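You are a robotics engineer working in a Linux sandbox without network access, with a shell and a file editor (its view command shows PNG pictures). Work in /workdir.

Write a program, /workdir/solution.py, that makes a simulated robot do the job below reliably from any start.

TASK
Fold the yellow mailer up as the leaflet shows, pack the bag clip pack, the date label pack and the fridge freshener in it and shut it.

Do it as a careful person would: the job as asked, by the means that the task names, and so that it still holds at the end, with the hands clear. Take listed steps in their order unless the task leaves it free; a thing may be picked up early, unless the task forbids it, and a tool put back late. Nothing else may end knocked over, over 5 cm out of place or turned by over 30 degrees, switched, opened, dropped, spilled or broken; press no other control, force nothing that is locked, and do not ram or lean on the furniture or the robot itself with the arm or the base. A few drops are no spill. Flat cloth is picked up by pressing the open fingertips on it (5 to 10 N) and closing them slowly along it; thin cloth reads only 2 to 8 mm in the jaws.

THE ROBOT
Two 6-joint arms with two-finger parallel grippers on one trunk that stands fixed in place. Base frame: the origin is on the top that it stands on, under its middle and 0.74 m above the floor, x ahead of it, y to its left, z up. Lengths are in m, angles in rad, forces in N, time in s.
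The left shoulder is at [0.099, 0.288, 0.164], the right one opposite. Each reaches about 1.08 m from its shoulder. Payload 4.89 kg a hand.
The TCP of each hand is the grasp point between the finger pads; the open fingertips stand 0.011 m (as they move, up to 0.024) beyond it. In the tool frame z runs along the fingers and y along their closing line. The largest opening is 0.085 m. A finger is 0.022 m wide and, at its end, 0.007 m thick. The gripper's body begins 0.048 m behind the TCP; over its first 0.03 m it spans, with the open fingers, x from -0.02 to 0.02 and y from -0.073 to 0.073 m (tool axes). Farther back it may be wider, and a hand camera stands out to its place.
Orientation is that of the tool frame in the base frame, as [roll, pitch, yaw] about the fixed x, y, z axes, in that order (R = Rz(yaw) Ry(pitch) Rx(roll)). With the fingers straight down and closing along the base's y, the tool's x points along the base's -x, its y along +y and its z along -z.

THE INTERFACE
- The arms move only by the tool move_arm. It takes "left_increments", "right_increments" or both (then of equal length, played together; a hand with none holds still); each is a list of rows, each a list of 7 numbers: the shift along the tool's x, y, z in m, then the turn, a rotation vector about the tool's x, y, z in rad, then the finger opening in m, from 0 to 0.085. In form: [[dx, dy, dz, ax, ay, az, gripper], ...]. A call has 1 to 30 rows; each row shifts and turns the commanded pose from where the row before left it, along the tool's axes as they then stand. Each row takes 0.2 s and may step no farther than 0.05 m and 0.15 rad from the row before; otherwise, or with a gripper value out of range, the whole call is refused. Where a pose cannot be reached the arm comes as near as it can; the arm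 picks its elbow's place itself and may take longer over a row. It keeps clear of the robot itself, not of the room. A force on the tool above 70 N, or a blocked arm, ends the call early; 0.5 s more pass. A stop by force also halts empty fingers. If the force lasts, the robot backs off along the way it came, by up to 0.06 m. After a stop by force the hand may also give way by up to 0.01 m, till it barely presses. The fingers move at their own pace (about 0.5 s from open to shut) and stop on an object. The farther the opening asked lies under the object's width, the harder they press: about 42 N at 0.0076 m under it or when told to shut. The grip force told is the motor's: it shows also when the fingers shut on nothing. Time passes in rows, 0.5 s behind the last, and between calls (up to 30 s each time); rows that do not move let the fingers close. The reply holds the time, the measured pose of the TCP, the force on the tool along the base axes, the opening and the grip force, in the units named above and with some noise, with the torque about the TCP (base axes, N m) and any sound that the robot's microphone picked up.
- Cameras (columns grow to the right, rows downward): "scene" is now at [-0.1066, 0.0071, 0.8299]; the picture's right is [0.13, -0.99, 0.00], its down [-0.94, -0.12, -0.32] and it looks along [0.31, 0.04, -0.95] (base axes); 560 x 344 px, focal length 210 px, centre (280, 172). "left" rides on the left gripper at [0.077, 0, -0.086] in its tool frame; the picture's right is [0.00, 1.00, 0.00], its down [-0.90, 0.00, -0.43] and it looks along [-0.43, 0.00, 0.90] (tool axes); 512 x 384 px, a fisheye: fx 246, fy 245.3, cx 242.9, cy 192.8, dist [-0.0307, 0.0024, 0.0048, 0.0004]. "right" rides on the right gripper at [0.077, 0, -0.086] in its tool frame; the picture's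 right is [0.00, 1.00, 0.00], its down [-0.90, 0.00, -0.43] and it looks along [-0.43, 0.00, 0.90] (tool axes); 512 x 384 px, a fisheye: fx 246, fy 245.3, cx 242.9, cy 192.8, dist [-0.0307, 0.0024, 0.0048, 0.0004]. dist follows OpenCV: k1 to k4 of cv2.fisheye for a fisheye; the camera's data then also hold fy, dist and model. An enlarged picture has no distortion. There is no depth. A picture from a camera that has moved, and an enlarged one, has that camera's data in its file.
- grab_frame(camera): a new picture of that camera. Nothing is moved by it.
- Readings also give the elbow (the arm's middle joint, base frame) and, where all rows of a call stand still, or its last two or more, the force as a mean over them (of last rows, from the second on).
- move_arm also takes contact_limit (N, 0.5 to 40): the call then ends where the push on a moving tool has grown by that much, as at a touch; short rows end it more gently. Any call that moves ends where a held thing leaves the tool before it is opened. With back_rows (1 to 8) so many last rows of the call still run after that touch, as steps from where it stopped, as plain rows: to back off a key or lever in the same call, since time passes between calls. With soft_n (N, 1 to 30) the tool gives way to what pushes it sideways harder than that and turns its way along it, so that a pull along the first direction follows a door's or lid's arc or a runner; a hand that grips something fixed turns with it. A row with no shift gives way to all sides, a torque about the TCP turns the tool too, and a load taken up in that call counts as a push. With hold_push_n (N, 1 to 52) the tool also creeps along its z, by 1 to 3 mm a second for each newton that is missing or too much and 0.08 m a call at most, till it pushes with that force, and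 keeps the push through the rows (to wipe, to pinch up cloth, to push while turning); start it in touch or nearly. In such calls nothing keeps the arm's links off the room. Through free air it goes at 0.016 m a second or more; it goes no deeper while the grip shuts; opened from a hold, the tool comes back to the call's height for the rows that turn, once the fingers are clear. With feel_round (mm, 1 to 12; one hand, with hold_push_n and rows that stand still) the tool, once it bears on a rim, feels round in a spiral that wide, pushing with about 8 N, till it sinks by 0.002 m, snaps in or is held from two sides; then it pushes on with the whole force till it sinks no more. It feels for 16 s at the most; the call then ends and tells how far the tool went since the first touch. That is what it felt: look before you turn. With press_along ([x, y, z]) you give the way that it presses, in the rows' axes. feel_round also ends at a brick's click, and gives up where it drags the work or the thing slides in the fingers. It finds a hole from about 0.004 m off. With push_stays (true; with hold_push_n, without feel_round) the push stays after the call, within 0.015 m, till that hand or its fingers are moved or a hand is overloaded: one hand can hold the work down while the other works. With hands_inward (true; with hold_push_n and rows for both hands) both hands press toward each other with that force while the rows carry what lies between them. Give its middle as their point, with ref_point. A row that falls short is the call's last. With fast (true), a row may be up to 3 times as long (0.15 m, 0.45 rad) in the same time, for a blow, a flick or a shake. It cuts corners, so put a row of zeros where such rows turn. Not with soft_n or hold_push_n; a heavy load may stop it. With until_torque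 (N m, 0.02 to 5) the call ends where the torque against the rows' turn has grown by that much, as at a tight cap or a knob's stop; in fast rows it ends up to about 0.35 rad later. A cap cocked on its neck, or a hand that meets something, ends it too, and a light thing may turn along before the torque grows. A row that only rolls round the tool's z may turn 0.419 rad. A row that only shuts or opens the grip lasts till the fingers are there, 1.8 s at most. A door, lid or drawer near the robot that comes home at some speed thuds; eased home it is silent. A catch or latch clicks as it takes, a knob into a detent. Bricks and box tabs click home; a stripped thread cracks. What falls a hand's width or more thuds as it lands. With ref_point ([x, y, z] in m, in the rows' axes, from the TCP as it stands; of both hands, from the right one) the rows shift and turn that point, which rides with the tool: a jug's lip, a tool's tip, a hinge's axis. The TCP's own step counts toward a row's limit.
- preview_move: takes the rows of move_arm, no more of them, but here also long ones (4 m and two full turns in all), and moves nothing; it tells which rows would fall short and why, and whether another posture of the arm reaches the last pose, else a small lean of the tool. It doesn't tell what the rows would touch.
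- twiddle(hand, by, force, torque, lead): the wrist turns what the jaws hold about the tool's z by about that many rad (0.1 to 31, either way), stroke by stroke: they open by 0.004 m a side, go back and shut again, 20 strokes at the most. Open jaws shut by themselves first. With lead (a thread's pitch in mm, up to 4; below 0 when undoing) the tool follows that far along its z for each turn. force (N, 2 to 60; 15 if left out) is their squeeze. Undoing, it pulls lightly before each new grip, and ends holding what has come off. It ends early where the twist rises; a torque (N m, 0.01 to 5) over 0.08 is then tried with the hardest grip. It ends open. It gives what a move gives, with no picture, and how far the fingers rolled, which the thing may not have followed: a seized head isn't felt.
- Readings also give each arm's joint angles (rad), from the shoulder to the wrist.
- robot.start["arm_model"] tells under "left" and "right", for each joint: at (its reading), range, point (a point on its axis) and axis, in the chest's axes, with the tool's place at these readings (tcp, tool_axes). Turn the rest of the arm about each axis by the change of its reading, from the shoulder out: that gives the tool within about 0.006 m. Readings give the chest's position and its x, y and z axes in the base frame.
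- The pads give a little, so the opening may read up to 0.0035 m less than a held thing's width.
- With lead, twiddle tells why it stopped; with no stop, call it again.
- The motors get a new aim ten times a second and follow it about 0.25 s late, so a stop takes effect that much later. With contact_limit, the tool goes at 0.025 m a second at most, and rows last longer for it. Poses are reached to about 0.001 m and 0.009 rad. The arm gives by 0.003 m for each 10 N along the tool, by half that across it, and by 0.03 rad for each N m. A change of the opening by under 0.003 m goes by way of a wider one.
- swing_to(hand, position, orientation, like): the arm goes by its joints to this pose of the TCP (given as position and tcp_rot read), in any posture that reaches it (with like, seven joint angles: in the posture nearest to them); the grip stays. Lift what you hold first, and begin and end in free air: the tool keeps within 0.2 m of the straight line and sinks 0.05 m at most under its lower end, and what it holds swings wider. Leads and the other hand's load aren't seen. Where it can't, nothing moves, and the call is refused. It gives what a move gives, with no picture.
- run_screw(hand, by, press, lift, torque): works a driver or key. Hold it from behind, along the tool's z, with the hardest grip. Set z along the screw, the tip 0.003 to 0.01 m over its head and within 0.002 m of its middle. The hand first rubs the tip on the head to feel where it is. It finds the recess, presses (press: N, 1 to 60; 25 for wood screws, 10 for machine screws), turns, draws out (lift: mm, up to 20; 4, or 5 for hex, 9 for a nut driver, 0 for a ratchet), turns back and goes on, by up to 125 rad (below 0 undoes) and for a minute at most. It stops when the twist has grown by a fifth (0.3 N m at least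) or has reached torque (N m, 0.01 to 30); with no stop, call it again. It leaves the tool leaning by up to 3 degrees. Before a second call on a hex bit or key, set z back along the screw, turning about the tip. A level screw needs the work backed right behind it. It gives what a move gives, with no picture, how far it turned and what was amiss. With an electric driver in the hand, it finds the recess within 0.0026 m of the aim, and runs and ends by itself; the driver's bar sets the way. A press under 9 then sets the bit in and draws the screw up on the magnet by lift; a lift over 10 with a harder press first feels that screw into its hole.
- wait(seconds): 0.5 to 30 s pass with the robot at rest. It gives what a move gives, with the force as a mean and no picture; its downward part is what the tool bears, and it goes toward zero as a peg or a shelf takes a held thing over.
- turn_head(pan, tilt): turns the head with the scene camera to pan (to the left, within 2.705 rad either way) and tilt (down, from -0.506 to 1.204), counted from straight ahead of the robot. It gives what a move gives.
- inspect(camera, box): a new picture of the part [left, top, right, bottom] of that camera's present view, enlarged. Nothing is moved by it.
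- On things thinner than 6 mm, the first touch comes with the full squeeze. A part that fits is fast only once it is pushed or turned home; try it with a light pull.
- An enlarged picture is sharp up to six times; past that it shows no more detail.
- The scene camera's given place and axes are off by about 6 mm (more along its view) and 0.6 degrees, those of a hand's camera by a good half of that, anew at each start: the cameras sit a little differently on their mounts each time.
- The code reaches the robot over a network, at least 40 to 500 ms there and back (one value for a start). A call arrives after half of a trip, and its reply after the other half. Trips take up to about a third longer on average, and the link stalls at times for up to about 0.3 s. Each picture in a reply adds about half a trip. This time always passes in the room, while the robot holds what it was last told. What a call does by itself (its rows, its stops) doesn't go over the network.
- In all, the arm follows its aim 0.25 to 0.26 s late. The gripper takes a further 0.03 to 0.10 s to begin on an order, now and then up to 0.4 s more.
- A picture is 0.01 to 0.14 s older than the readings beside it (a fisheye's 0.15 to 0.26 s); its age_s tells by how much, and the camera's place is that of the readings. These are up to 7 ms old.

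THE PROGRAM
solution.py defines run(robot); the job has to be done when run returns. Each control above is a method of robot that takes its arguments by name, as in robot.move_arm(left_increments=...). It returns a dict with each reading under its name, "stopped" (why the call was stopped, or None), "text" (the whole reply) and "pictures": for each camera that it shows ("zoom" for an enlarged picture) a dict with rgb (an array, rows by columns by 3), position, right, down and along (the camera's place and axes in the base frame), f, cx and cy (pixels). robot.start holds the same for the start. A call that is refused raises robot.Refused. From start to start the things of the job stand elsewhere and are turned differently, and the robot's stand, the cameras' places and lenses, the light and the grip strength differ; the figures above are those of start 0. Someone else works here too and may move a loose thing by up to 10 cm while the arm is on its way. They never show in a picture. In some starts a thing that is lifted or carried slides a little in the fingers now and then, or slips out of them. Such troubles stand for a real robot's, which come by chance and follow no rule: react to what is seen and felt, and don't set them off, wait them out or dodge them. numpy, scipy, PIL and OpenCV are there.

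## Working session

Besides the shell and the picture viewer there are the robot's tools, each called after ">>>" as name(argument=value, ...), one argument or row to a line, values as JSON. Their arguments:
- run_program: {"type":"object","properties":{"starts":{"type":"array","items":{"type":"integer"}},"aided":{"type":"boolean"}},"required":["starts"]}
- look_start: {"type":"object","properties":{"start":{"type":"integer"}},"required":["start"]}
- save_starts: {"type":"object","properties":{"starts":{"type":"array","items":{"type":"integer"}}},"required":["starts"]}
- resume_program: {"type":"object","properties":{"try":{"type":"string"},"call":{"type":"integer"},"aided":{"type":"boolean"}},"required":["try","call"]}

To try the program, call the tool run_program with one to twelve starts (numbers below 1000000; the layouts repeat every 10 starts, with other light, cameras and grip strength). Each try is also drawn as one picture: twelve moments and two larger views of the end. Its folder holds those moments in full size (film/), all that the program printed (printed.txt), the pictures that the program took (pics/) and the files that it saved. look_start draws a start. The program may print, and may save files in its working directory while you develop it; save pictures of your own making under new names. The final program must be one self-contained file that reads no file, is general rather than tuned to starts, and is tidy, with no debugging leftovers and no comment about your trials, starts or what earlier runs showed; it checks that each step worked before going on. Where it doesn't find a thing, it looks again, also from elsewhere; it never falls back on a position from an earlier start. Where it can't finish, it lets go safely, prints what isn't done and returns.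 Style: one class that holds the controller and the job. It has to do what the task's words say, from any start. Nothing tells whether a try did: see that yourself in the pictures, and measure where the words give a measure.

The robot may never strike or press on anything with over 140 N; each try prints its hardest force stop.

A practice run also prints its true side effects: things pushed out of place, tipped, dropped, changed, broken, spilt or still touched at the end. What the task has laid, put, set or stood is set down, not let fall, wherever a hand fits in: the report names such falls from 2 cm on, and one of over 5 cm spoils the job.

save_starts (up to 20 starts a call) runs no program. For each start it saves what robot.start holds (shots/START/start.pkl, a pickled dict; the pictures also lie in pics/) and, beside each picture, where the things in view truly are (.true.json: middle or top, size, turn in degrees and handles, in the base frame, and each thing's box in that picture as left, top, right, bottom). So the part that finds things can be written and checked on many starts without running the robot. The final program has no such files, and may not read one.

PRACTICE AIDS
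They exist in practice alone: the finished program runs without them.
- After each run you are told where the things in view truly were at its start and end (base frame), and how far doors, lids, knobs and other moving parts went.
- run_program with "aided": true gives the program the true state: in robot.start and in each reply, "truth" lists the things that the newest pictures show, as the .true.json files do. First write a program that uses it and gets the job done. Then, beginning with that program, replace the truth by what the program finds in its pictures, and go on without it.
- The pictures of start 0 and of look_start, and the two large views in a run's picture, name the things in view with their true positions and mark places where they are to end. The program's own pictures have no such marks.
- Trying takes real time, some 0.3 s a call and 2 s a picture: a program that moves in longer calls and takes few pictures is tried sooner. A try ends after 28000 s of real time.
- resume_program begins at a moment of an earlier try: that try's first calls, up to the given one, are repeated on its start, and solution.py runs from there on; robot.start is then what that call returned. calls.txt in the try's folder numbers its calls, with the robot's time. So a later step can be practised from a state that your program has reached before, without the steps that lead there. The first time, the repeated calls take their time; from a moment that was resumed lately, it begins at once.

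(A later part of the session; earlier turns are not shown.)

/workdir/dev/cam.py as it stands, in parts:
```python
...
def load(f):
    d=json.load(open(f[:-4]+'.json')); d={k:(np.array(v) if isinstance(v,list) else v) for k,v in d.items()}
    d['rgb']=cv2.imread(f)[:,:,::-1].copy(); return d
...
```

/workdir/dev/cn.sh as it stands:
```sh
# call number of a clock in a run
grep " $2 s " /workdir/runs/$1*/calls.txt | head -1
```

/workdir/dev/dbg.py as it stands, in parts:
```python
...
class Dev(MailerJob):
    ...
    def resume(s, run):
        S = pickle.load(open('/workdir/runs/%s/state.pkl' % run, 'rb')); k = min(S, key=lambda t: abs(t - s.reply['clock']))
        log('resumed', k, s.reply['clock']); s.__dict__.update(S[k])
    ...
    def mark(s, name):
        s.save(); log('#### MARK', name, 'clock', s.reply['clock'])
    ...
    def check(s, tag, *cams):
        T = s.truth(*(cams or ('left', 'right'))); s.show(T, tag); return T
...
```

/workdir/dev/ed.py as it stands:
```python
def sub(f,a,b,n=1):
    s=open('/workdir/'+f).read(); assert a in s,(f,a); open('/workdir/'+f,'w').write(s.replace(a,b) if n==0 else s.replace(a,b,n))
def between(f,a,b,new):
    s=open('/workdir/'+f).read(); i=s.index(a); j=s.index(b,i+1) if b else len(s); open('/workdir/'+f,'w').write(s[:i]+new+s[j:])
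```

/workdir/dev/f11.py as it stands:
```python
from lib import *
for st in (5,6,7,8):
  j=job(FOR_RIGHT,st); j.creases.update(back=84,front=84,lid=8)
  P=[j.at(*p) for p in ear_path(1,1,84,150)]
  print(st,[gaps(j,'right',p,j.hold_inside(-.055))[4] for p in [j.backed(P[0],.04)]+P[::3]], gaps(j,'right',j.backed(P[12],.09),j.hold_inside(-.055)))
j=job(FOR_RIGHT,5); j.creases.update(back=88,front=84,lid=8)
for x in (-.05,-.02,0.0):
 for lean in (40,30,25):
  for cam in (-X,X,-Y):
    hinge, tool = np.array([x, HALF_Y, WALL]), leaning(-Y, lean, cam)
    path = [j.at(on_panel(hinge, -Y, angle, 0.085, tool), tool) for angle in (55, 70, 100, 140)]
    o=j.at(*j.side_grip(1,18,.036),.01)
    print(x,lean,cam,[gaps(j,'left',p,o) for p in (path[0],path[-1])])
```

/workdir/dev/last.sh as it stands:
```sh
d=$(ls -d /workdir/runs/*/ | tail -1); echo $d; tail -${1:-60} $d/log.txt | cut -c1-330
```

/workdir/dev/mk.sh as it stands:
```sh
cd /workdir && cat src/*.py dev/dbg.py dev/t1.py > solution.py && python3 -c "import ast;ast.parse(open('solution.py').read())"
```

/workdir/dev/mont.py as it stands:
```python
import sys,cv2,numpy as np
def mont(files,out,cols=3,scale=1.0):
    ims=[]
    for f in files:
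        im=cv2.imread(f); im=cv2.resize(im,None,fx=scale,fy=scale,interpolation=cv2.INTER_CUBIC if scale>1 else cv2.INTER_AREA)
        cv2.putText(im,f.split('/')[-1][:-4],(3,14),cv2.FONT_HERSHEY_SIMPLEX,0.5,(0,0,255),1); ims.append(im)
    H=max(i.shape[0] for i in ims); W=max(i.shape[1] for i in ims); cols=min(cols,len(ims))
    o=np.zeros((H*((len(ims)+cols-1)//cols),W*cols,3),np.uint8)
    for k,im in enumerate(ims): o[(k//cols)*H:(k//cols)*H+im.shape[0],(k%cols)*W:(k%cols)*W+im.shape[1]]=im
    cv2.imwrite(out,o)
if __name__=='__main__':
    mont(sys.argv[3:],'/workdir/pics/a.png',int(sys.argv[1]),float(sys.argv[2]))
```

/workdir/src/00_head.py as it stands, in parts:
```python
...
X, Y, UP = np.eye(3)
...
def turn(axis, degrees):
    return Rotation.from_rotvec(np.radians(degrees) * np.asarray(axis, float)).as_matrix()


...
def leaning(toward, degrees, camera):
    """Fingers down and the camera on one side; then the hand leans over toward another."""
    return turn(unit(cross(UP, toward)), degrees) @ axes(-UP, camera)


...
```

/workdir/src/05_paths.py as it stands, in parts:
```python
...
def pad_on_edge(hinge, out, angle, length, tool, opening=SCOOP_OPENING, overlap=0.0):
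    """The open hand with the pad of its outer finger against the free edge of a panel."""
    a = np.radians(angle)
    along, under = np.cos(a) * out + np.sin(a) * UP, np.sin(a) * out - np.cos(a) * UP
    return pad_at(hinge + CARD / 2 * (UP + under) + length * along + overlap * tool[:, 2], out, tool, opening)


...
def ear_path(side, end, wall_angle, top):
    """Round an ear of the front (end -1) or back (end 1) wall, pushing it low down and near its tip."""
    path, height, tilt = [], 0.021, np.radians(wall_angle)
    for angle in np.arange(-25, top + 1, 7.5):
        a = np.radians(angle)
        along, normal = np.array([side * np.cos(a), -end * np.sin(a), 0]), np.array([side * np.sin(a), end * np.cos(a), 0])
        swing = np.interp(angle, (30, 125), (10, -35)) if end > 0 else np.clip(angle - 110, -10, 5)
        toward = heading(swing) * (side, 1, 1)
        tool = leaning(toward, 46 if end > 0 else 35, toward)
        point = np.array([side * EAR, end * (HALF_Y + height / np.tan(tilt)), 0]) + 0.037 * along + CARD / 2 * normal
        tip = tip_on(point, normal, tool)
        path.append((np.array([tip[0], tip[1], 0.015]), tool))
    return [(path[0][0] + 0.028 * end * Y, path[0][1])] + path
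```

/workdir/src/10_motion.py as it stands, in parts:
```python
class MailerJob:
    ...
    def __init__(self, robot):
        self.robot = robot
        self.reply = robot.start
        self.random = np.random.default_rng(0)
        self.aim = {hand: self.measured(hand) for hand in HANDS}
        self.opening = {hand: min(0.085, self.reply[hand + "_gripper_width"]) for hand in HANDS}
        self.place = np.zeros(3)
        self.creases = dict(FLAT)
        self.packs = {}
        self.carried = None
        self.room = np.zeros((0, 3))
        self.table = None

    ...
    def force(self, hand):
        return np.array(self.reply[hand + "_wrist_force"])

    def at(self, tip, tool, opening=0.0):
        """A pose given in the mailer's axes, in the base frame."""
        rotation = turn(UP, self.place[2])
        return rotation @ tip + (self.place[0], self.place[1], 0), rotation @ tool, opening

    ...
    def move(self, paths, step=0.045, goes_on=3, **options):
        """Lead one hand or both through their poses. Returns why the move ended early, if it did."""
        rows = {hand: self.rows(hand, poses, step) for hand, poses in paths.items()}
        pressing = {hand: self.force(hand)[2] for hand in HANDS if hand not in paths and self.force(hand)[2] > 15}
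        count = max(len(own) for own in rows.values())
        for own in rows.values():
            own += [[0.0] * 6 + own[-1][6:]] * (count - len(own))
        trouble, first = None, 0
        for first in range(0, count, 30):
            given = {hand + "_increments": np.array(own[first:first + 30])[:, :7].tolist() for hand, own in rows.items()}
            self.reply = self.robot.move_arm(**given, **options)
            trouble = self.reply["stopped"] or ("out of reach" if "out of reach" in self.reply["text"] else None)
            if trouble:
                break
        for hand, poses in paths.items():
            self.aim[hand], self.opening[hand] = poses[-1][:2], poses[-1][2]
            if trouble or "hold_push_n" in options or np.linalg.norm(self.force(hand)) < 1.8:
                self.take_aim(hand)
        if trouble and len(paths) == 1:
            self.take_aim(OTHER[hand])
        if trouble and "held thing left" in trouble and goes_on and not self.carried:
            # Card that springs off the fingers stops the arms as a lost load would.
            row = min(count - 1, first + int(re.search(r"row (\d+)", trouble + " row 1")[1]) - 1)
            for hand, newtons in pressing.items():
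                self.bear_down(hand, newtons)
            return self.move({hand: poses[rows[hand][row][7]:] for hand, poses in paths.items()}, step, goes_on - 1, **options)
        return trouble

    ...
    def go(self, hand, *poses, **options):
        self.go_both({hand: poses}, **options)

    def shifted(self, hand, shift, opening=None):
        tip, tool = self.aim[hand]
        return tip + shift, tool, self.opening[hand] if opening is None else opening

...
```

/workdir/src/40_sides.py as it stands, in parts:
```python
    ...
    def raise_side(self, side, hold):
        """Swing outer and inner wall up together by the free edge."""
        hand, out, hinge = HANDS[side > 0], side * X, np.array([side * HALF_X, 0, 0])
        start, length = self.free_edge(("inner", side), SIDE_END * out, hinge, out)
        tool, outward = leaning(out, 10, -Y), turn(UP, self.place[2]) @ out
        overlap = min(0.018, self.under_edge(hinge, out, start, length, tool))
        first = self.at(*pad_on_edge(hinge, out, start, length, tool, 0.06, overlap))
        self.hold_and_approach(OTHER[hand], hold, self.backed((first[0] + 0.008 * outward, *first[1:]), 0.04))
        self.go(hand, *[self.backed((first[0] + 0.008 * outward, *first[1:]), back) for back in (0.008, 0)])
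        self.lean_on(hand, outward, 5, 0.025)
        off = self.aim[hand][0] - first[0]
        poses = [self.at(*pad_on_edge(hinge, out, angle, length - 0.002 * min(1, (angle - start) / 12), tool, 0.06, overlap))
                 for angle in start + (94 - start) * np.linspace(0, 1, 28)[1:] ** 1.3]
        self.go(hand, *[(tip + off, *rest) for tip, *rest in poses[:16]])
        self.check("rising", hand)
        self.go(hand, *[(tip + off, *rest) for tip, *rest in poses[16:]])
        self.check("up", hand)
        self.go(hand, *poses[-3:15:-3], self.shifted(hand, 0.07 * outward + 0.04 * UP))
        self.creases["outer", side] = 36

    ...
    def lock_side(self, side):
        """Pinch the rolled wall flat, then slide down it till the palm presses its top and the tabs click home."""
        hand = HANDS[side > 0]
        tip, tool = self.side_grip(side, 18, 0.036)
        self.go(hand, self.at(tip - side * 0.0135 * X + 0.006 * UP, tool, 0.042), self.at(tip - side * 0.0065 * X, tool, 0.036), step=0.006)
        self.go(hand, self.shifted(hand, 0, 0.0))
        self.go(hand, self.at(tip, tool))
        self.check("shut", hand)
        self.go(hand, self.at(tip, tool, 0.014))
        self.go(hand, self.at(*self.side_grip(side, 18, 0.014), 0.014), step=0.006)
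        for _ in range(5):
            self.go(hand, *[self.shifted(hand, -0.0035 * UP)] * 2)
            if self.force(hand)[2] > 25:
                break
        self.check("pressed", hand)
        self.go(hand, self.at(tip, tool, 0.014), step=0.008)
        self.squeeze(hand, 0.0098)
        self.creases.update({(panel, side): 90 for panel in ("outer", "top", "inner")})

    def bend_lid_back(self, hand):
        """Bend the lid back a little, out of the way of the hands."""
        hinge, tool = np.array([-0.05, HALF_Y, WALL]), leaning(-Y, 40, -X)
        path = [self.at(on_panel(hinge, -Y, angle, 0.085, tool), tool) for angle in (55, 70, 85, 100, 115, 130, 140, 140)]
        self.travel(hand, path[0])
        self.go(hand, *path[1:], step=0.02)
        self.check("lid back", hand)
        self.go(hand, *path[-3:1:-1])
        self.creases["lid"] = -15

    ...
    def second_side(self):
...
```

```bash
cd /workdir && python3 - <<'E'
import sys; sys.path.insert(0,'dev')
from ed import *
sub('src/05_paths.py','np.interp(angle, (30, 125), (10, -35))','np.interp(angle, (-25, 30, 125), (-3, 8, -35))')
sub('src/40_sides.py','leaning(-Y, 40, -X)\n        path','leaning(-Y, 30, -Y)\n        path')
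E
cd dev && python3 f11.py | head -4 | sed 's/np.int64//g'; cd .. && sh dev/mk.sh
```

```text
5 [(41), (33), (58), (56), (65), (91), (102), (111), (122), (118)] [ 21  15 176 165  93 154  87]
6 [(96), (80), (105), (112), (118), (138), (150), (160), (173), (168)] [ 21  15 176 165 148 154  87]
7 [(31), (38), (44), (42), (48), (67), (86), (110), (146), (156)] [ 21  15 176 165 111 154  87]
8 [(87), (68), (91), (99), (104), (125), (137), (145), (164), (165)] [ 21  15 176 165 165 154  87]
```

>>> resume_program(
  try="041_start5",
  call=138,
  aided=true,
)

```text
start 5: the program ran to its end; ended at 564 s after 135 calls; force stops 1, the hardest at 70 N; side effects: kit box right side is still touched; kit box right inner is still touched; picture: runs/055_start5/film.png
truly, at the start (base frame, m): yellow mailer middle [0.193, -0.019, 0.002], turned -72.0 degrees; bag clip pack middle [0.088, 0.272, 0.009], turned -177.0 degrees; yellow mailer inside top [0.197, -0.018, 0.003], turned -72.0 degrees; date label pack middle [0.251, 0.233, 0.008], turned -133.0 degrees; fridge freshener middle [0.109, -0.266, 0.009], turned -61.0 degrees; yellow mailer right lid wing middle [0.405, -0.077, 0.002], turned to 0.0 degrees (shut 90.0, open 0.0); yellow mailer tuck flap middle [0.453, 0.063, 0.002], turned to -0.0 degrees (shut 90.0, open 0.0); yellow mailer lid middle [0.369, 0.037, 0.002], turned to -0.0 degrees (shut 90.0, open 0.0); yellow mailer right back ear middle [0.318, -0.111, 0.002], turned to 0.0 degrees (shut 90.0, open 0.0); yellow mailer back wall middle [0.282, 0.009, 0.002], turned to -0.0 degrees (shut 90.0, open 0.0); yellow mailer left lid wing middle [0.333, 0.15, 0.002], turned to 0.0 degrees (shut 90.0, open 0.0); yellow mailer right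 wall top middle [0.248, -0.19, 0.002], turned to 0.0 degrees (shut 90.0, open 0.0); yellow mailer right outer wall middle [0.236, -0.152, 0.002], turned to -0.0 degrees (shut 90.0, open 0.0); yellow mailer right inner wall middle [0.26, -0.228, 0.002], turned to 0.0 degrees (shut 90.0, open 0.0); mailer leaflet middle [0.427, -0.448, 0.133], turned -101.0 degrees; yellow mailer left back ear middle [0.243, 0.128, 0.002], turned to 0.0 degrees (shut 90.0, open 0.0)
truly, at the end (base frame, m): yellow mailer middle [0.276, -0.144, 0.002], turned -90.0 degrees; bag clip pack middle [-0.035, 0.237, 0.009], turned -176.0 degrees; yellow mailer inside top [0.28, -0.144, 0.003], turned -90.0 degrees; date label pack middle [-0.015, -0.114, 0.008], turned -135.0 degrees; fridge freshener middle [0.109, -0.266, 0.009], turned -61.0 degrees; yellow mailer right inner wall middle [0.275, -0.241, 0.042], turned to 118.5 degrees (shut 90.0, open 0.0); yellow mailer right outer wall middle [0.275, -0.247, 0.038], turned to 90.3 degrees (shut 90.0, open 0.0); yellow mailer right wall top middle [0.275, -0.244, 0.076], turned to 61.2 degrees (shut 90.0, open 0.0); yellow mailer right front ear middle [0.241, -0.244, 0.038], turned to 89.9 degrees (shut 90.0, open 0.0); yellow mailer left front ear middle [0.238, -0.031, 0.038], turned to 59.2 degrees (shut 90.0, open 0.0); yellow mailer right back ear middle [0.312, -0.244, 0.04], turned to 89.9 degrees (shut 90.0, open 0.0); yellow mailer left back ear middle [0.315, -0.033, 0.04], turned to 63.9 degrees (shut 90.0, open 0.0); yellow mailer left outer wall middle [0.276, -0.004, 0.005], turned to 5.1 degrees (shut 90.0, open 0.0); yellow mailer left wall top middle [0.276, 0.036, 0.008], turned to -0.7 degrees (shut 90.0, open 0.0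); yellow mailer front wall middle [0.216, -0.144, 0.038], turned to 85.8 degrees (shut 90.0, open 0.0); yellow mailer back wall middle [0.338, -0.144, 0.038], turned to 81.4 degrees (shut 90.0, open 0.0)
truly, parts that move: yellow mailer right lid wing turns from 90 (shut) to 0 (open) degrees: 0 at the start, 0 to 0.3 on the way, 0.2 at the end; yellow mailer tuck flap turns from 90 (shut) to 0 (open) degrees: -0 at the start, -0 to 11.6 on the way, 0.9 at the end; yellow mailer lid turns from 90 (shut) to 0 (open) degrees: -0 at the start, -46 to 35.7 on the way, -21.1 at the end; yellow mailer right back ear turns from 90 (shut) to 0 (open) degrees: 0 at the start, -18.9 to 148.4 on the way, 89.9 at the end; yellow mailer back wall turns from 90 (shut) to 0 (open) degrees: -0 at the start, -0 to 145.9 on the way, 81.4 at the end; yellow mailer left lid wing turns from 90 (shut) to 0 (open) degrees: 0 at the start, -21.3 to 0.6 on the way, -8.1 at the end; yellow mailer right wall top turns from 90 (shut) to 0 (open) degrees: 0 at the start, -1.2 to 70.1 on the way, 61.2 at the end; yellow mailer right outer wall turns from 90 (shut) to 0 (open) degrees: -0 at the start, -0.2 to 90.5 on the way, 90.3 at the end
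FAIL Failed('the fingers missed the wall')
```

```bash
cd /workdir && sh dev/last.sh 200 | grep -v " travel \| bear_down \| lean_on \| press " | cut -c1-200
```

```text
/workdir/runs/055_start5/
resumed 289.1 289.1
  TRUTH locate M[0. 0. 2.]/-90.0/t0 front=81 Rfe=-13 lid=15 back=69 Rbe=-7 Lfe=-14
312.7 fold_ear r [71 33 13] e [-0.3  0.1 -1.7] F [1 0 1] w0.0 H[ 1 -3 25] 
  TRUTH ear M[0. 0. 2.]/-90.0/t0 Rbe=148 front=81 back=72 Lfe=-14 Rfe=-13 Lbe=-7
316.5 fold_ear r [193  34  79] e [-0.7 -1.7  1.1] F [ 0 -1  1] w0.0 H[ 1 -3 24] 
326.1 fold_ear r [ 78 -29  16] e [0.5 1.  0.9] F [-1  1  1] w0.0 H[ 0 -3 23] 
  TRUTH ear M[0. 0. 2.]/-90.0/t0 Rfe=142 Rbe=79 front=77 back=71 Lfe=-14 Lbe=-7
329.9 fold_ear r [182 -46  89] e [2.2 1.  0.8] F [ 0  0 -1] w0.0 H[ 0 -2 23] 
335.8 scoop r [233  -2   0] e [-0.1 -1.7  0.6] F [0 1 0] w49.9 H[ 0 -2 22] 
336.8 scoop r [234  -1   0] e [0.4 0.3 0.4] F [ 0 -2  2] w50.3 H[ 0 -2 22] 
342.4 scoop r [225  -2  10] e [1.6 0.  0.9] F [10 -1  2] w52.4/5N H[-1  1 24] 
344.3 scoop r [222  -2  23] e [ 2.  -0.1  1.2] F [8 1 2] w51.6/4N H[-2  1 23] 
346.2 scoop r [216  -2  35] e [1.7 0.  2.1] F [10 -1  4] w52.4/6N H[-1  1 24] 
348.1 scoop r [209  -2  46] e [ 1.6 -0.1  2.4] F [ 8 -4  4] w51.9/5N H[-2  0 24] 
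350.0 scoop r [199  -1  56] e [0.9 0.1 3.5] F [7 1 5] w51.7/4N H[-2  1 24] 
  TRUTH scooped M[-1.  1.  2.]/-90.0/t0 Rinn=38 Rtop=13 front=77 back=71 Lfe=-14 Lbe=-7 Rfe=75 Rbe=79
351.9 scoop r [222  -1  74] e [-1.6  0.3  1.1] F [0 0 0] w50.1 H[-1  0 25] 
354.9 raise_side r [225   0   9] e [ 1.  -0.2  1. ] F [ 0  0 -1] w60.1 H[-1  1 24] 
361.7 raise_side r [163  -1 100] e [ 1.2 -0.6 -0. ] F [ 1 -1  1] w60.4 H[-2  1 25] 
  TRUTH rising M[-1.  1.  2.]/-90.0/t0 Rinn=34 front=77 Rtop=11 back=71 Lfe=-14 Lbe=-7 Rout=28 Rfe=75 Rbe=79
365.4 raise_side r [ 61   2 131] e [-2.   2.1  0.4] F [0 0 1] w60.4 H[-2  0 26] 
  TRUTH up M[-1.  1.  2.]/-90.0/t0 Rinn=29 front=74 back=71 Rtop=8 Lfe=-14 lid=15 Rbe=85 Rout=79
367.9 raise_side r [132   0 171] e [ 1.1 -1.6 -0. ] F [0 1 0] w60.0 H[-2  0 25] 
376.4 roll_side r [107   1 100] e [-1.5 -0.4  0.7] F [1 0 0] w65.2 H[-1  1 25] 
380.1 roll_side r [82  2 51] e [0.5 0.  0.6] F [1 0 1] w49.8 H[-2  1 25] 
  TRUTH rolled M[-1.  1.  2.]/-90.0/t0 Rtop=12 Rinn=111 Rout=89 Rfe=89 Rbe=89 front=73 back=71 Lfe=-14 Lbe=-7
#### MARK rolled clock 380.1
382.3 release l [-56   0   1] e [-0.5 -1.1  0.2] F [0 0 0] w58.3  
383.8 release l [-58   1 100] e [-2.2  1.3 -1.5] F [0 1 0] w58.3  
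391.0 pinch_front l [-39 -56  47] e [0.7 0.1 1.5] F [0 0 0] w35.7 H[0 0 2] 
392.4 squeeze l [-39 -56  47] e [0.1 0.2 0.1] F [2 1 0] w2.7/20N  
393.7 unpinch l [-39 -56  47] e [ 0.1 -0.1 -0. ] F [ 0 -1  1] w35.1  
395.1 unpinch l [-38 -56 110] e [ 1.5  0.7 -1.6] F [-1  0 -1] w35.1  
  TRUTH front M[-1.  1.  2.]/-90.0/t0 Rinn=113 Rtop=10 Rout=88 Rfe=89 Rbe=89 front=84 back=71 Lfe=-14 lid=15
403.3 hold_back_wall l [-91  57  29] e [0.1 0.1 0.8] F [1 0 0] w39.7  
404.8 squeeze l [-91  57  30] e [-0.6  0.   0.7] F [-2 -1 10] w3.0/20N  
#### MARK b2 clock 404.8
406.5 lock_side r [92  1 37] e [-0.8  0.8  0.6] F [-3  1  3] w36.2 H[ 0 -1  6] 
407.8 lock_side r [96  0 36] e [ 2.9 -0.1 -0.1] F [ 7 -1  3] w11.7/24N H[-6  1  0] 
408.9 lock_side r [100   0  36] e [ 0.  -0.1 -0.5] F [-4  1  0] w9.4/25N H[ 2 -2  7] 
  TRUTH shut M[-1. -1.  2.]/-90.0/t0 Rinn=121 Rtop=58 Rout=90 Rfe=90 Rbe=90 Lwin=-20 back=89
410.8 lock_side r [99  0 36] e [-0.7 -0.1 -0.5] F [-3  0  1] w14.3/2N H[ 1 -2  6] 
412.4 lock_side r [99  0 14] e [-0.4 -0.3  0.1] F [-3  1  2] w14.3 H[ 2 -1  6] 
413.8 lock_side r [99 -1 13] e [-0.2 -0.6  2.8] F [-4 -3 11] w13.9 H[2 0 3] 
415.1 lock_side r [99  0 12] e [-0.5 -0.4  4.9] F [-2 -3 15] w13.9 H[ 1 -1  3] 
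416.4 lock_side r [99 -1 12] e [-0.9 -0.6  8.1] F [ 1 -4 24] w13.9 H[ 3 -2  1] 
417.7 lock_side r [98 -1 11] e [-1.2 -0.7 11.3] F [ 1 -2 29] w13.9 H[ 2 -1  2] 
  TRUTH pressed M[-1. -1.  2.]/-90.0/t0 Rout=90 Rinn=107 Rfe=90 Rbe=90 Rtop=70 Lwin=-21 back=89 front=83
420.1 lock_side r [100  -1  35] e [ 0.5 -0.5 -1.4] F [-1  0  0] w14.6 H[2 0 4] 
421.4 squeeze r [99  0 35] e [-0.5  0.   0.5] F [-2  0  1] w9.1/25N H[ 3 -1  5] 
#### MARK locked clock 421.4
423.1 second_side l [-90  56  29] e [ 0.5 -0.2  0.3] F [ 1 -2  1] w40.1  
424.4 second_side l [-158   54   77] e [ 1.7 -2.3 -0.4] F [ 1 -1  0] w40.1  
  TRUTH locate M[0. 0. 2.]/-90.0/t0 Rinn=120 Rtop=60 Rout=90 Rfe=90 Rbe=90 Lwin=-8
442.0 bend_lid_back l [-49 112 126] e [ 1.  -0.5  0.6] F [ 0 -2  1] w0.2 H[0 3 1] 
  TRUTH lid back M[0. 2. 2.]/-92.0/t0 Rinn=120 Rtop=60 Rout=90 Rfe=90 Rbe=90 lid=-46 Lwin=-8 front=83 back=89
444.3 bend_lid_back l [-49  36 154] e [ 0.8 -2.3  0.9] F [1 0 0] w0.2  
449.5 second_side r [100   0  36] e [-0.1  0.1  0.9] F [0 0 1] w16.8  
451.0 second_side r [99  0 29] e [-0.2  0.2 -1.3] F [0 0 0] w16.2  
452.5 squeeze r [100   0  29] e [ 0.3  0.2 -0.1] F [-1  0  0] w9.2/24N  
458.8 lead r [99  0 30] e [-0.4 -0.4 -0.2] F [ 0  0 -1] w9.2/24N  
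459.9 second_side r [99  0 28] e [-0.  -0.   1.6] F [-1  0  2] w9.2/24N  
  TRUTH locate M[-1.  1.  2.]/-90.0/t0 Rinn=120 Rout=90 Rtop=60 Rfe=90 Rbe=90 front=83 back=82 lid=-21
#### MARK at left clock 459.9
473.4 fold_ear l [-72  26  13] e [ 0.  -2.2 -2.4] F [0 0 0] w0.2 H[ 2 -1  7] 
  TRUTH ear M[-0. -1.  2.]/-90.0/t0 Rinn=119 Rout=90 Rtop=61 Lbe=145 Rfe=90 Rbe=90 Lfe=-19 back=82 front=83
477.2 fold_ear l [-195   31   78] e [-1.3 -0.3  0.5] F [ 0  0 -1] w0.2 H[1 0 3] 
486.6 fold_ear l [-79 -30  17] e [-0.8 -0.3  2. ] F [0 1 0] w0.2 H[1 0 3] 
  TRUTH ear M[-0. -1.  2.]/-90.0/t0 Rinn=119 Rout=90 Lfe=142 Rtop=61 Rfe=90 Lbe=77 front=83 back=82
490.4 fold_ear l [-180  -47   87] e [-0.6 -0.  -1.3] F [0 1 0] w0.2 H[0 0 2] 
  TRUTH locate M[0. 0. 2.]/-90.0/t0 Rinn=119 Rout=90 Rtop=61 Rfe=90 Rbe=90 Lfe=76 front=83 back=82
#### MARK left ears clock 490.4
497.9 scoop l [-233   -1    0] e [ 0.1 -0.7  0.1] F [ 1 -1  0] w49.9 H[ 0 -1  3] 
499.0 scoop l [-233   -1    0] e [-0.2 -0.1  1.1] F [-1 -1  7] w50.6 H[-1 -1  3] 
500.1 scoop l [-233   -1    0] e [-0.1 -0.1 -0.1] F [0 0 0] w50.3 H[ 1 -1  2] 
501.2 scoop l [-233   -1    0] e [0.  0.  1.1] F [-1  1  1] w50.1 H[ 1 -2  4] 
502.3 scoop l [-234   -1   -1] e [-0.1 -0.   0.8] F [-1  0  5] w50.1 H[ 0 -1  3] 
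507.9 scoop l [-224   -2    9] e [-0.7 -0.8  0.2] F [-10  -1   1] w52.1/4N H[8 0 2] 
509.8 scoop l [-222   -2   20] e [-1.6 -1.6 -0.8] F [-9  1  2] w52.1/5N H[8 0 2] 
511.7 scoop l [-217   -1   34] e [-2.1 -0.3  0.9] F [-8 -1  3] w52.1/5N H[7 0 1] 
513.6 scoop l [-209   -1   45] e [-2.1 -0.1  1.4] F [-10   0   5] w52.3/6N H[8 0 1] 
515.5 scoop l [-200    0   55] e [-1.7  1.   3. ] F [-5  1  4] w51.7/4N H[6 1 0] 
  TRUTH scooped M[ 2. -0.  2.]/-90.0/t0 Rinn=119 Rout=90 Rtop=61 Rfe=90 Rbe=90 Linn=37 Ltop=13 Lbe=63 Lfe=75 front=83
517.3 scoop l [-224   -1   75] e [-0.8  0.   2.9] F [1 0 0] w50.0 H[1 0 3] 
  TRUTH locate M[0. 0. 2.]/-90.0/t0 Rinn=119 Rout=90 Rtop=61 Rfe=90 Rbe=90 Linn=14 front=83 back=82
#### MARK left scooped clock 517.3
522.0 raise_side l [-226    0    3] e [ 1.6 -0.1 -0.7] F [0 1 0] w60.3 H[ 0 -1  2] 
528.8 raise_side l [-164   -1  103] e [-0.2  0.1  1.2] F [-1  0 -1] w60.4 H[1 0 2] 
  TRUTH rising M[-1. -0.  4.]/-90.0/t1 Rinn=118 Rout=90 Rtop=62 Rfe=90 Rbe=90 Linn=37 Ltop=14 Lbe=64 Lfe=75 Lout=23 Lwin=-8
532.5 raise_side l [-60  -1 136] e [ 0.2 -0.1 -0.6] F [0 0 0] w59.8  
  TRUTH up M[0. 0. 2.]/-90.0/t0 Rinn=119 Rout=90 Rtop=61 Rfe=90 Rbe=90 front=83 back=81 Lwin=-8 lid=-21 Lfe=75
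535.0 raise_side l [-130   -1  174] e [ 0.   0.1 -1.4] F [ 0 -1  1] w59.8  
  TRUTH locate M[0. 0. 2.]/-90.0/t0 Rinn=119 Rout=90 Rtop=61 Rfe=90 Rbe=90 front=83 back=81 Lwin=-8 lid=-21 Lbe=64
#### MARK left raised clock 535.0
545.5 roll_side l [-108   -1   98] e [ 0.5 -2.7 -1.7] F [ 1  0 -1] w64.9 H[ 0 -2  5] 
549.1 roll_side l [-82   4  50] e [-0.6  1.6 -0.1] F [ 0 -1 -1] w49.0 H[-1 -1  3] 
  TRUTH rolled M[0. 0. 2.]/-90.0/t0 Rinn=119 Rout=90 Rtop=61 Rfe=90 Rbe=90 Lfe=75 Lbe=64 Lout=5 front=83 back=81
551.4 lock_side l [-94  -1  35] e [-0.5 -0.8 -1. ] F [-1 -1  1] w36.5 H[ 2 -2  2] 
552.6 lock_side l [-93  -1  35] e [0.2 0.1 0.1] F [0 0 0] w0.0 H[ 0 -1  2] 
553.7 lock_side l [-100    1   38] e [-0.2  0.6  1.8] F [0 0 0] w0.0 H[ 0 -1  5] 
  TRUTH shut M[0. 0. 2.]/-90.0/t0 Rinn=119 Rout=90 Rtop=61 Rfe=90 Rbe=90 Lfe=64 Lbe=64 Lout=5 front=82 back=81
555.9 lock_side l [-99   0  36] e [ 0.8 -0.   0. ] F [ 1  0 -1] w13.9  
557.7 lock_side l [-100    1   20] e [-0.7  1.1  5.6] F [-4  3 13] w15.0/2N H[ 2 -3  6] 
559.0 lock_side l [-100    2   19] e [-0.9  2.1  8.2] F [-3  4 22] w14.3 H[1 0 3] 
560.3 lock_side l [-100    3   17] e [-0.1  3.4 10.4] F [-6  9 27] w15.1/3N  
  TRUTH pressed M[-0. -1.  2.]/-90.0/t0 Rinn=118 Rout=90 Rtop=61 Rfe=90 Lfe=58 Rbe=90 Lbe=64 Lout=5 front=85 back=81
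562.6 lock_side l [-100    0   34] e [-0.3 -0.4 -1.7] F [1 1 0] w14.2 H[ 0 -1  3] 
563.8 squeeze l [-100    0   35] e [ 0.1 -0.   0.3] F [ 0  0 -1] w0.0 H[ 0 -1  2] 
FAIL Failed('the fingers missed the wall') [('main', 1292), ('fold_sides', 1160), ('second_side', 1186), ('lock_side', 1131), ('squeeze', 1022)]
```

```bash
cd /workdir && grep -n "lean_on\|raise_side" runs/055_start5/log.txt | cut -c1-170; echo; cut -c1-200 runs/054_start5/log.txt | tail -22; ls runs/055_start5/pics | tail -22 | tr '\n' ' '
```

```text
17:339.6 lean_on r [227  -2  -1] e [-6.6  0.2 -0.3] F [13  0  6] w52.8/7N H[ 0 -2 23] 
26:354.9 raise_side r [225   0   9] e [ 1.  -0.2  1. ] F [ 0  0 -1] w60.1 H[-1  1 24] 
27:357.6 lean_on r [218   0   9] e [-6.7 -0.1  0.2] F [3 1 1] w61.4/2N H[-2  0 25] 
28:361.7 raise_side r [163  -1 100] e [ 1.2 -0.6 -0. ] F [ 1 -1  1] w60.4 H[-2  1 25] 
30:365.4 raise_side r [ 61   2 131] e [-2.   2.1  0.4] F [0 0 1] w60.4 H[-2  0 26] 
32:367.9 raise_side r [132   0 171] e [ 1.1 -1.6 -0. ] F [0 1 0] w60.0 H[-2  0 25] 
95:505.0 lean_on l [-226   -1   -1] e [ 7.2 -0.1  0.2] F [-10   0   8] w52.3/5N H[ 5 -2  4] 
106:522.0 raise_side l [-226    0    3] e [ 1.6 -0.1 -0.7] F [0 1 0] w60.3 H[ 0 -1  2] 
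107:524.7 lean_on l [-219   -1    3] e [ 7.3 -0.7  0.2] F [-3  1  0] w60.9 H[3 0 0] 
108:528.8 raise_side l [-164   -1  103] e [-0.2  0.1  1.2] F [-1  0 -1] w60.4 H[1 0 2] 
110:532.5 raise_side l [-60  -1 136] e [ 0.2 -0.1 -0.6] F [0 0 0] w59.8  
112:535.0 raise_side l [-130   -1  174] e [ 0.   0.1 -1.4] F [ 0 -1  1] w59.8  

  TRUTH shut M[-4.  0.  2.]/-88.0/t0 Rinn=130 Rtop=37 Rout=90 Rfe=90 Rbe=90 Rwin=68 Lwin=-15 back=88
420.8 main r [97  0 37] e [-2.1  0.4  0.9] F [-10   2   2] w12.1/25N H[ 7 -1  3] 
  TRUTH shut M[-1.  0.  2.]/-88.0/t0 Rtop=51 Rinn=125 Rout=90 Rfe=90 Rbe=90 Rwin=64 Lwin=-15 back=88
#### MARK shut clock 420.8
423.9 main r [97  0 36] e [-2.9  0.3  0.2] F [-3  0 -1] w14.1 H[ 3 -1  1] 
  TRUTH eased M[-3.  0.  2.]/-88.0/t0 Rtop=57 Rinn=118 Rout=90 Rfe=90 Rbe=90 Rwin=59 Lwin=-15 back=89
426.2 main r [99  3 24] e [-0.9 -1.2  0.4] F [-2  0  0] w14.1 H[ 3  0 -1] 
  TRUTH down M[-3.  1.  2.]/-88.0/t0 Rinn=119 Rout=90 Rfe=90 Rtop=59 Rbe=90 Lwin=-14 Rwin=57 back=89
428.1 main r [99  3 17] e [-0.1 -0.8 -1.2] F [-1  0  0] w14.1 H[2 0 0] 
  TRUTH down M[-3.  1.  2.]/-88.0/t0 Rout=90 Rinn=119 Rfe=90 Rtop=60 Rbe=90 Lwin=-14 Rwin=56 back=89
429.7 main r [99  4 14] e [-0.1 -0.   0.2] F [-2  0  0] w14.1  
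  TRUTH down M[-3.  1.  2.]/-88.0/t0 Rout=90 Rinn=119 Rfe=90 Rbe=90 Rtop=60 Lwin=-14 Rwin=56 back=89
431.3 main r [99  4 13] e [-0.3 -0.1  1.9] F [ 1 -1  6] w13.9  
  TRUTH down M[-3.  1.  2.]/-88.0/t0 Rout=90 Rinn=118 Rfe=90 Rbe=90 Rtop=62 Lwin=-14 Rwin=55 back=89
433.0 main r [98  4 12] e [-1.1 -0.1  3.6] F [-1 -1 10] w13.9  
  TRUTH down M[-3.  1.  2.]/-88.0/t0 Rout=90 Rinn=105 Rfe=90 Rbe=90 Rtop=74 Lwin=-15 back=89 Rwin=44
434.7 main r [99  4 11] e [-0.7 -0.1  5.8] F [ 0  0 13] w13.9   heard: click, click
  TRUTH down M[-3.  1.  2.]/-88.0/t0 Rout=90 Rinn=100 Rfe=90 Rbe=90 Rtop=80 Lwin=-15 back=89 Rwin=44
436.4 main r [99  4 11] e [-0.8 -0.2  8.6] F [-1 -2 19] w13.9  
  TRUTH down M[-3.  1.  2.]/-88.0/t0 Rout=90 Rinn=100 Rfe=90 Rbe=90 Rtop=81 Lwin=-15 back=89 Rwin=44
438.2 main r [97  4 10] e [-2.3 -0.3  8.4] F [-5 -3 17] w9.4/25N H[ 3  2 -2] 
  TRUTH shut M[-3.  1.  2.]/-88.0/t0 Rout=90 Rinn=99 Rfe=90 Rbe=90 Rtop=81 Lwin=-15 back=89 Rwin=44
285_left.json 285_left.png 286_right.json 286_right.png 288_scene.json 288_scene.png 293_left.json 293_left.png 295_left.json 295_left.png 297_left.json 297_left.png 298_right.json 298_right.png 299_scene.json 299_scene.png 303_left.json 303_left.png 307_left.json 307_left.png 312_left.json 312_left.png 
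```

```bash
cd /workdir && python3 dev/mont.py 2 1.0 runs/055_start5/pics/293_left.png runs/055_start5/pics/295_left.png runs/055_start5/pics/297_left.png runs/055_start5/pics/298_right.png; python3 - <<'E'
import json
for n in ('293_left','295_left','297_left'):
    d=json.load(open('/workdir/runs/055_start5/pics/%s.json'%n)); print(d.keys())
    break
E
sed -n '280,300p' runs/055_start5/calls.txt | cut -c1-100
```

```text
dict_keys(['position', 'right', 'down', 'along', 'f', 'cx', 'cy', 'fy', 'dist', 'model', 'age_s'])
```

View /workdir/pics/a.png

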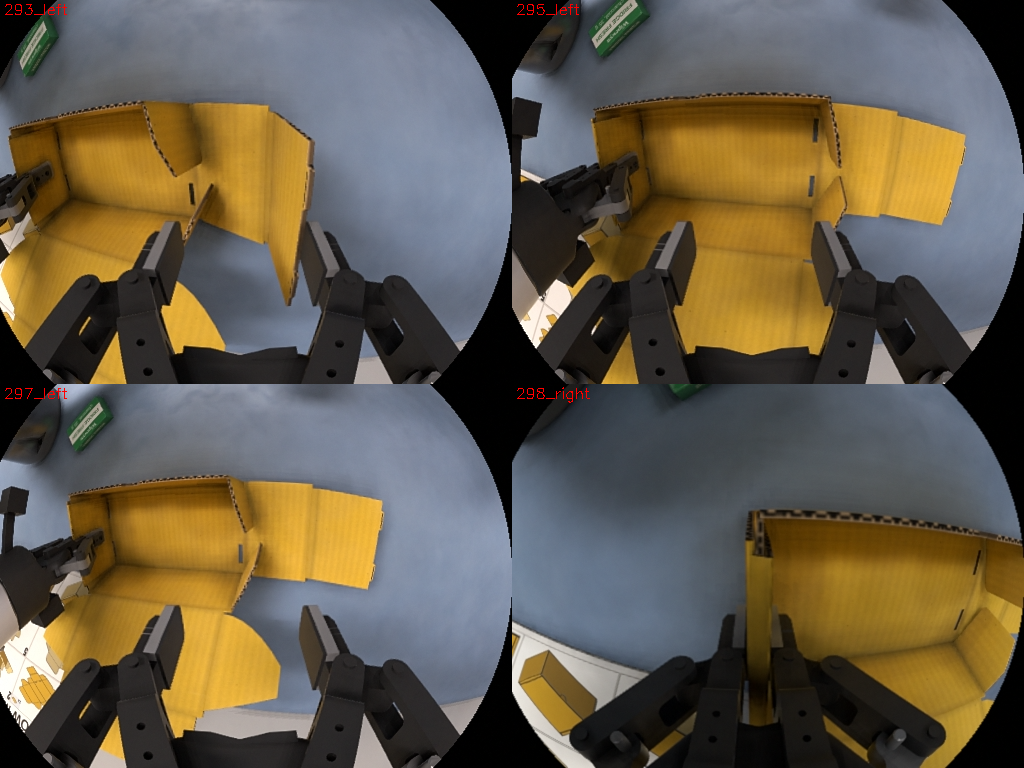

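```bash
cd /workdir && python3 - <<'E'
import sys; sys.path.insert(0,'dev')
from ed import *
sub('src/40_sides.py','''        poses = [self.at(*pad_on_edge(hinge, out, angle, length - 0.002 * min(1, (angle - start) / 12), tool, 0.06, overlap))
''','''        poses = [self.at(*pad_on_edge(hinge, out, angle, length - 0.002 * min(1, (angle - start) / 12), tool, 0.06,
                                      np.interp(angle - start, (8, 60), (overlap, 0.03))))
''')
between('src/40_sides.py','''        for _ in range(5):
            self.go(hand, *[self.shifted(hand, -0.0035''','''        self.check("pressed"''','''        clicks, outward = self.clicks, turn(UP, self.place[2]) @ X * side
        for _ in range(12):
            if self.clicks >= clicks + 2:
                break
            self.go(hand, *[self.shifted(hand, -0.0035 * UP if self.force(hand)[2] < 15 else 0.001 * outward)] * 2)
            if self.force(hand) @ outward < -12:
                break
''')
sub('src/10_motion.py','''            trouble = self.reply["stopped"] or (''','''            self.clicks += self.reply["text"].partition("heard:")[2].partition("\\n")[0].count("click")
            trouble = self.reply["stopped"] or (''')
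sub('src/10_motion.py','''        self.carried = None
''','''        self.carried = None
        self.clicks = 0
''')
E
grep -n "pressed" -B3 -A5 src/40_sides.py; sh dev/cn.sh 055 404.8
cat > dev/t1.py <<'E'


def main(j):
    j.resume('055_start5')
    j.lock_side(1)
    j.mark("locked")
    j.second_side()
E
sh dev/mk.sh
```

```text
128-            self.go(hand, *[self.shifted(hand, -0.0035 * UP if self.force(hand)[2] < 15 else 0.001 * outward)] * 2)
129-            if self.force(hand) @ outward < -12:
130-                break
131:        self.check("pressed", hand)
132-        self.go(hand, self.at(tip, tool, 0.014), step=0.008)
133-        self.squeeze(hand, 0.0098)
134-        self.creases.update({(panel, side): 90 for panel in ("outer", "top", "inner")})
135-
136-    def bend_lid_back(self, hand):
187 404.8 s move_arm
```

>>> resume_program(
  try="055_start5",
  call=187,
  aided=true,
)

```text
start 5: the program ran to its end; ended at 573 s after 93 calls; force stops 0; side effects: kit box right side is still touched; kit box right inner is still touched; kit box left side is still touched; kit box left inner is still touched; picture: runs/056_start5/film.png
truly, at the start (base frame, m): yellow mailer middle [0.193, -0.019, 0.002], turned -72.0 degrees; bag clip pack middle [0.088, 0.272, 0.009], turned -177.0 degrees; yellow mailer inside top [0.197, -0.018, 0.003], turned -72.0 degrees; date label pack middle [0.251, 0.233, 0.008], turned -133.0 degrees; fridge freshener middle [0.109, -0.266, 0.009], turned -61.0 degrees; yellow mailer right lid wing middle [0.405, -0.077, 0.002], turned to 0.0 degrees (shut 90.0, open 0.0); yellow mailer tuck flap middle [0.453, 0.063, 0.002], turned to -0.0 degrees (shut 90.0, open 0.0); yellow mailer lid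 middle [0.369, 0.037, 0.002], turned to -0.0 degrees (shut 90.0, open 0.0); yellow mailer right back ear middle [0.318, -0.111, 0.002], turned to 0.0 degrees (shut 90.0, open 0.0); yellow mailer back wall middle [0.282, 0.009, 0.002], turned to -0.0 degrees (shut 90.0, open 0.0); yellow mailer left lid wing middle [0.333, 0.15, 0.002], turned to 0.0 degrees (shut 90.0, open 0.0); yellow mailer right wall top middle [0.248, -0.19, 0.002], turned to 0.0 degrees (shut 90.0, open 0.0); yellow mailer right outer wall middle [0.236, -0.152, 0.002], turned to -0.0 degrees (shut 90.0, open 0.0); yellow mailer right inner wall middle [0.26, -0.228, 0.002], turned to 0.0 degrees (shut 90.0, open 0.0); mailer leaflet middle [0.427, -0.448, 0.133], turned -101.0 degrees; yellow mailer left back ear middle [0.243, 0.128, 0.002], turned to 0.0 degrees (shut 90.0, open 0.0)
truly, at the end (base frame, m): yellow mailer middle [0.275, -0.146, 0.003], turned -90.0 degrees; bag clip pack middle [-0.035, 0.237, 0.009], turned -176.0 degrees; yellow mailer inside top [0.279, -0.146, 0.004], turned -90.0 degrees; date label pack middle [-0.015, -0.114, 0.008], turned -135.0 degrees; fridge freshener middle [0.109, -0.266, 0.009], turned -61.0 degrees; yellow mailer right inner wall middle [0.275, -0.244, 0.042], turned to 118.1 degrees (shut 90.0, open 0.0); yellow mailer right outer wall middle [0.275, -0.25, 0.038], turned to 90.3 degrees (shut 90.0, open 0.0); yellow mailer left inner wall middle [0.275, -0.05, 0.044], turned to 118.6 degrees (shut 90.0, open 0.0); yellow mailer left outer wall middle [0.275, -0.044, 0.041], turned to 90.3 degrees (shut 90.0, open 0.0); yellow mailer left wall top middle [0.275, -0.048, 0.079], turned to 61.0 degrees (shut 90.0, open 0.0); yellow mailer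 right wall top middle [0.275, -0.247, 0.076], turned to 61.6 degrees (shut 90.0, open 0.0); yellow mailer left front ear middle [0.239, -0.047, 0.042], turned to 89.9 degrees (shut 90.0, open 0.0); yellow mailer right back ear middle [0.311, -0.247, 0.04], turned to 89.9 degrees (shut 90.0, open 0.0); yellow mailer right front ear middle [0.239, -0.247, 0.04], turned to 89.9 degrees (shut 90.0, open 0.0); yellow mailer left back ear middle [0.312, -0.047, 0.042], turned to 89.9 degrees (shut 90.0, open 0.0); yellow mailer front wall middle [0.214, -0.147, 0.039], turned to 82.4 degrees (shut 90.0, open 0.0)
truly, parts that move: yellow mailer right lid wing turns from 90 (shut) to 0 (open) degrees: 0 at the start, 0 to 0.2 on the way, 0.2 at the end; yellow mailer tuck flap turns from 90 (shut) to 0 (open) degrees: -0 at the start, -0 to 1.1 on the way, 0.9 at the end; yellow mailer lid turns from 90 (shut) to 0 (open) degrees: -0 at the start, -46.5 to 14.9 on the way, -21.5 at the end; yellow mailer right back ear turns from 90 (shut) to 0 (open) degrees: 0 at the start, -7.4 to 148.4 on the way, 89.9 at the end; yellow mailer back wall turns from 90 (shut) to 0 (open) degrees: -0 at the start, -0 to 89.4 on the way, 81.6 at the end; yellow mailer left lid wing turns from 90 (shut) to 0 (open) degrees: 0 at the start, -21.3 to 0.6 on the way, -8.4 at the end; yellow mailer right wall top turns from 90 (shut) to 0 (open) degrees: 0 at the start, -1.2 to 69.6 on the way, 61.6 at the end; yellow mailer right outer wall turns from 90 (shut) to 0 (open) degrees: -0 at the start, -0 to 90.5 on the way, 90.3 at the end
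```

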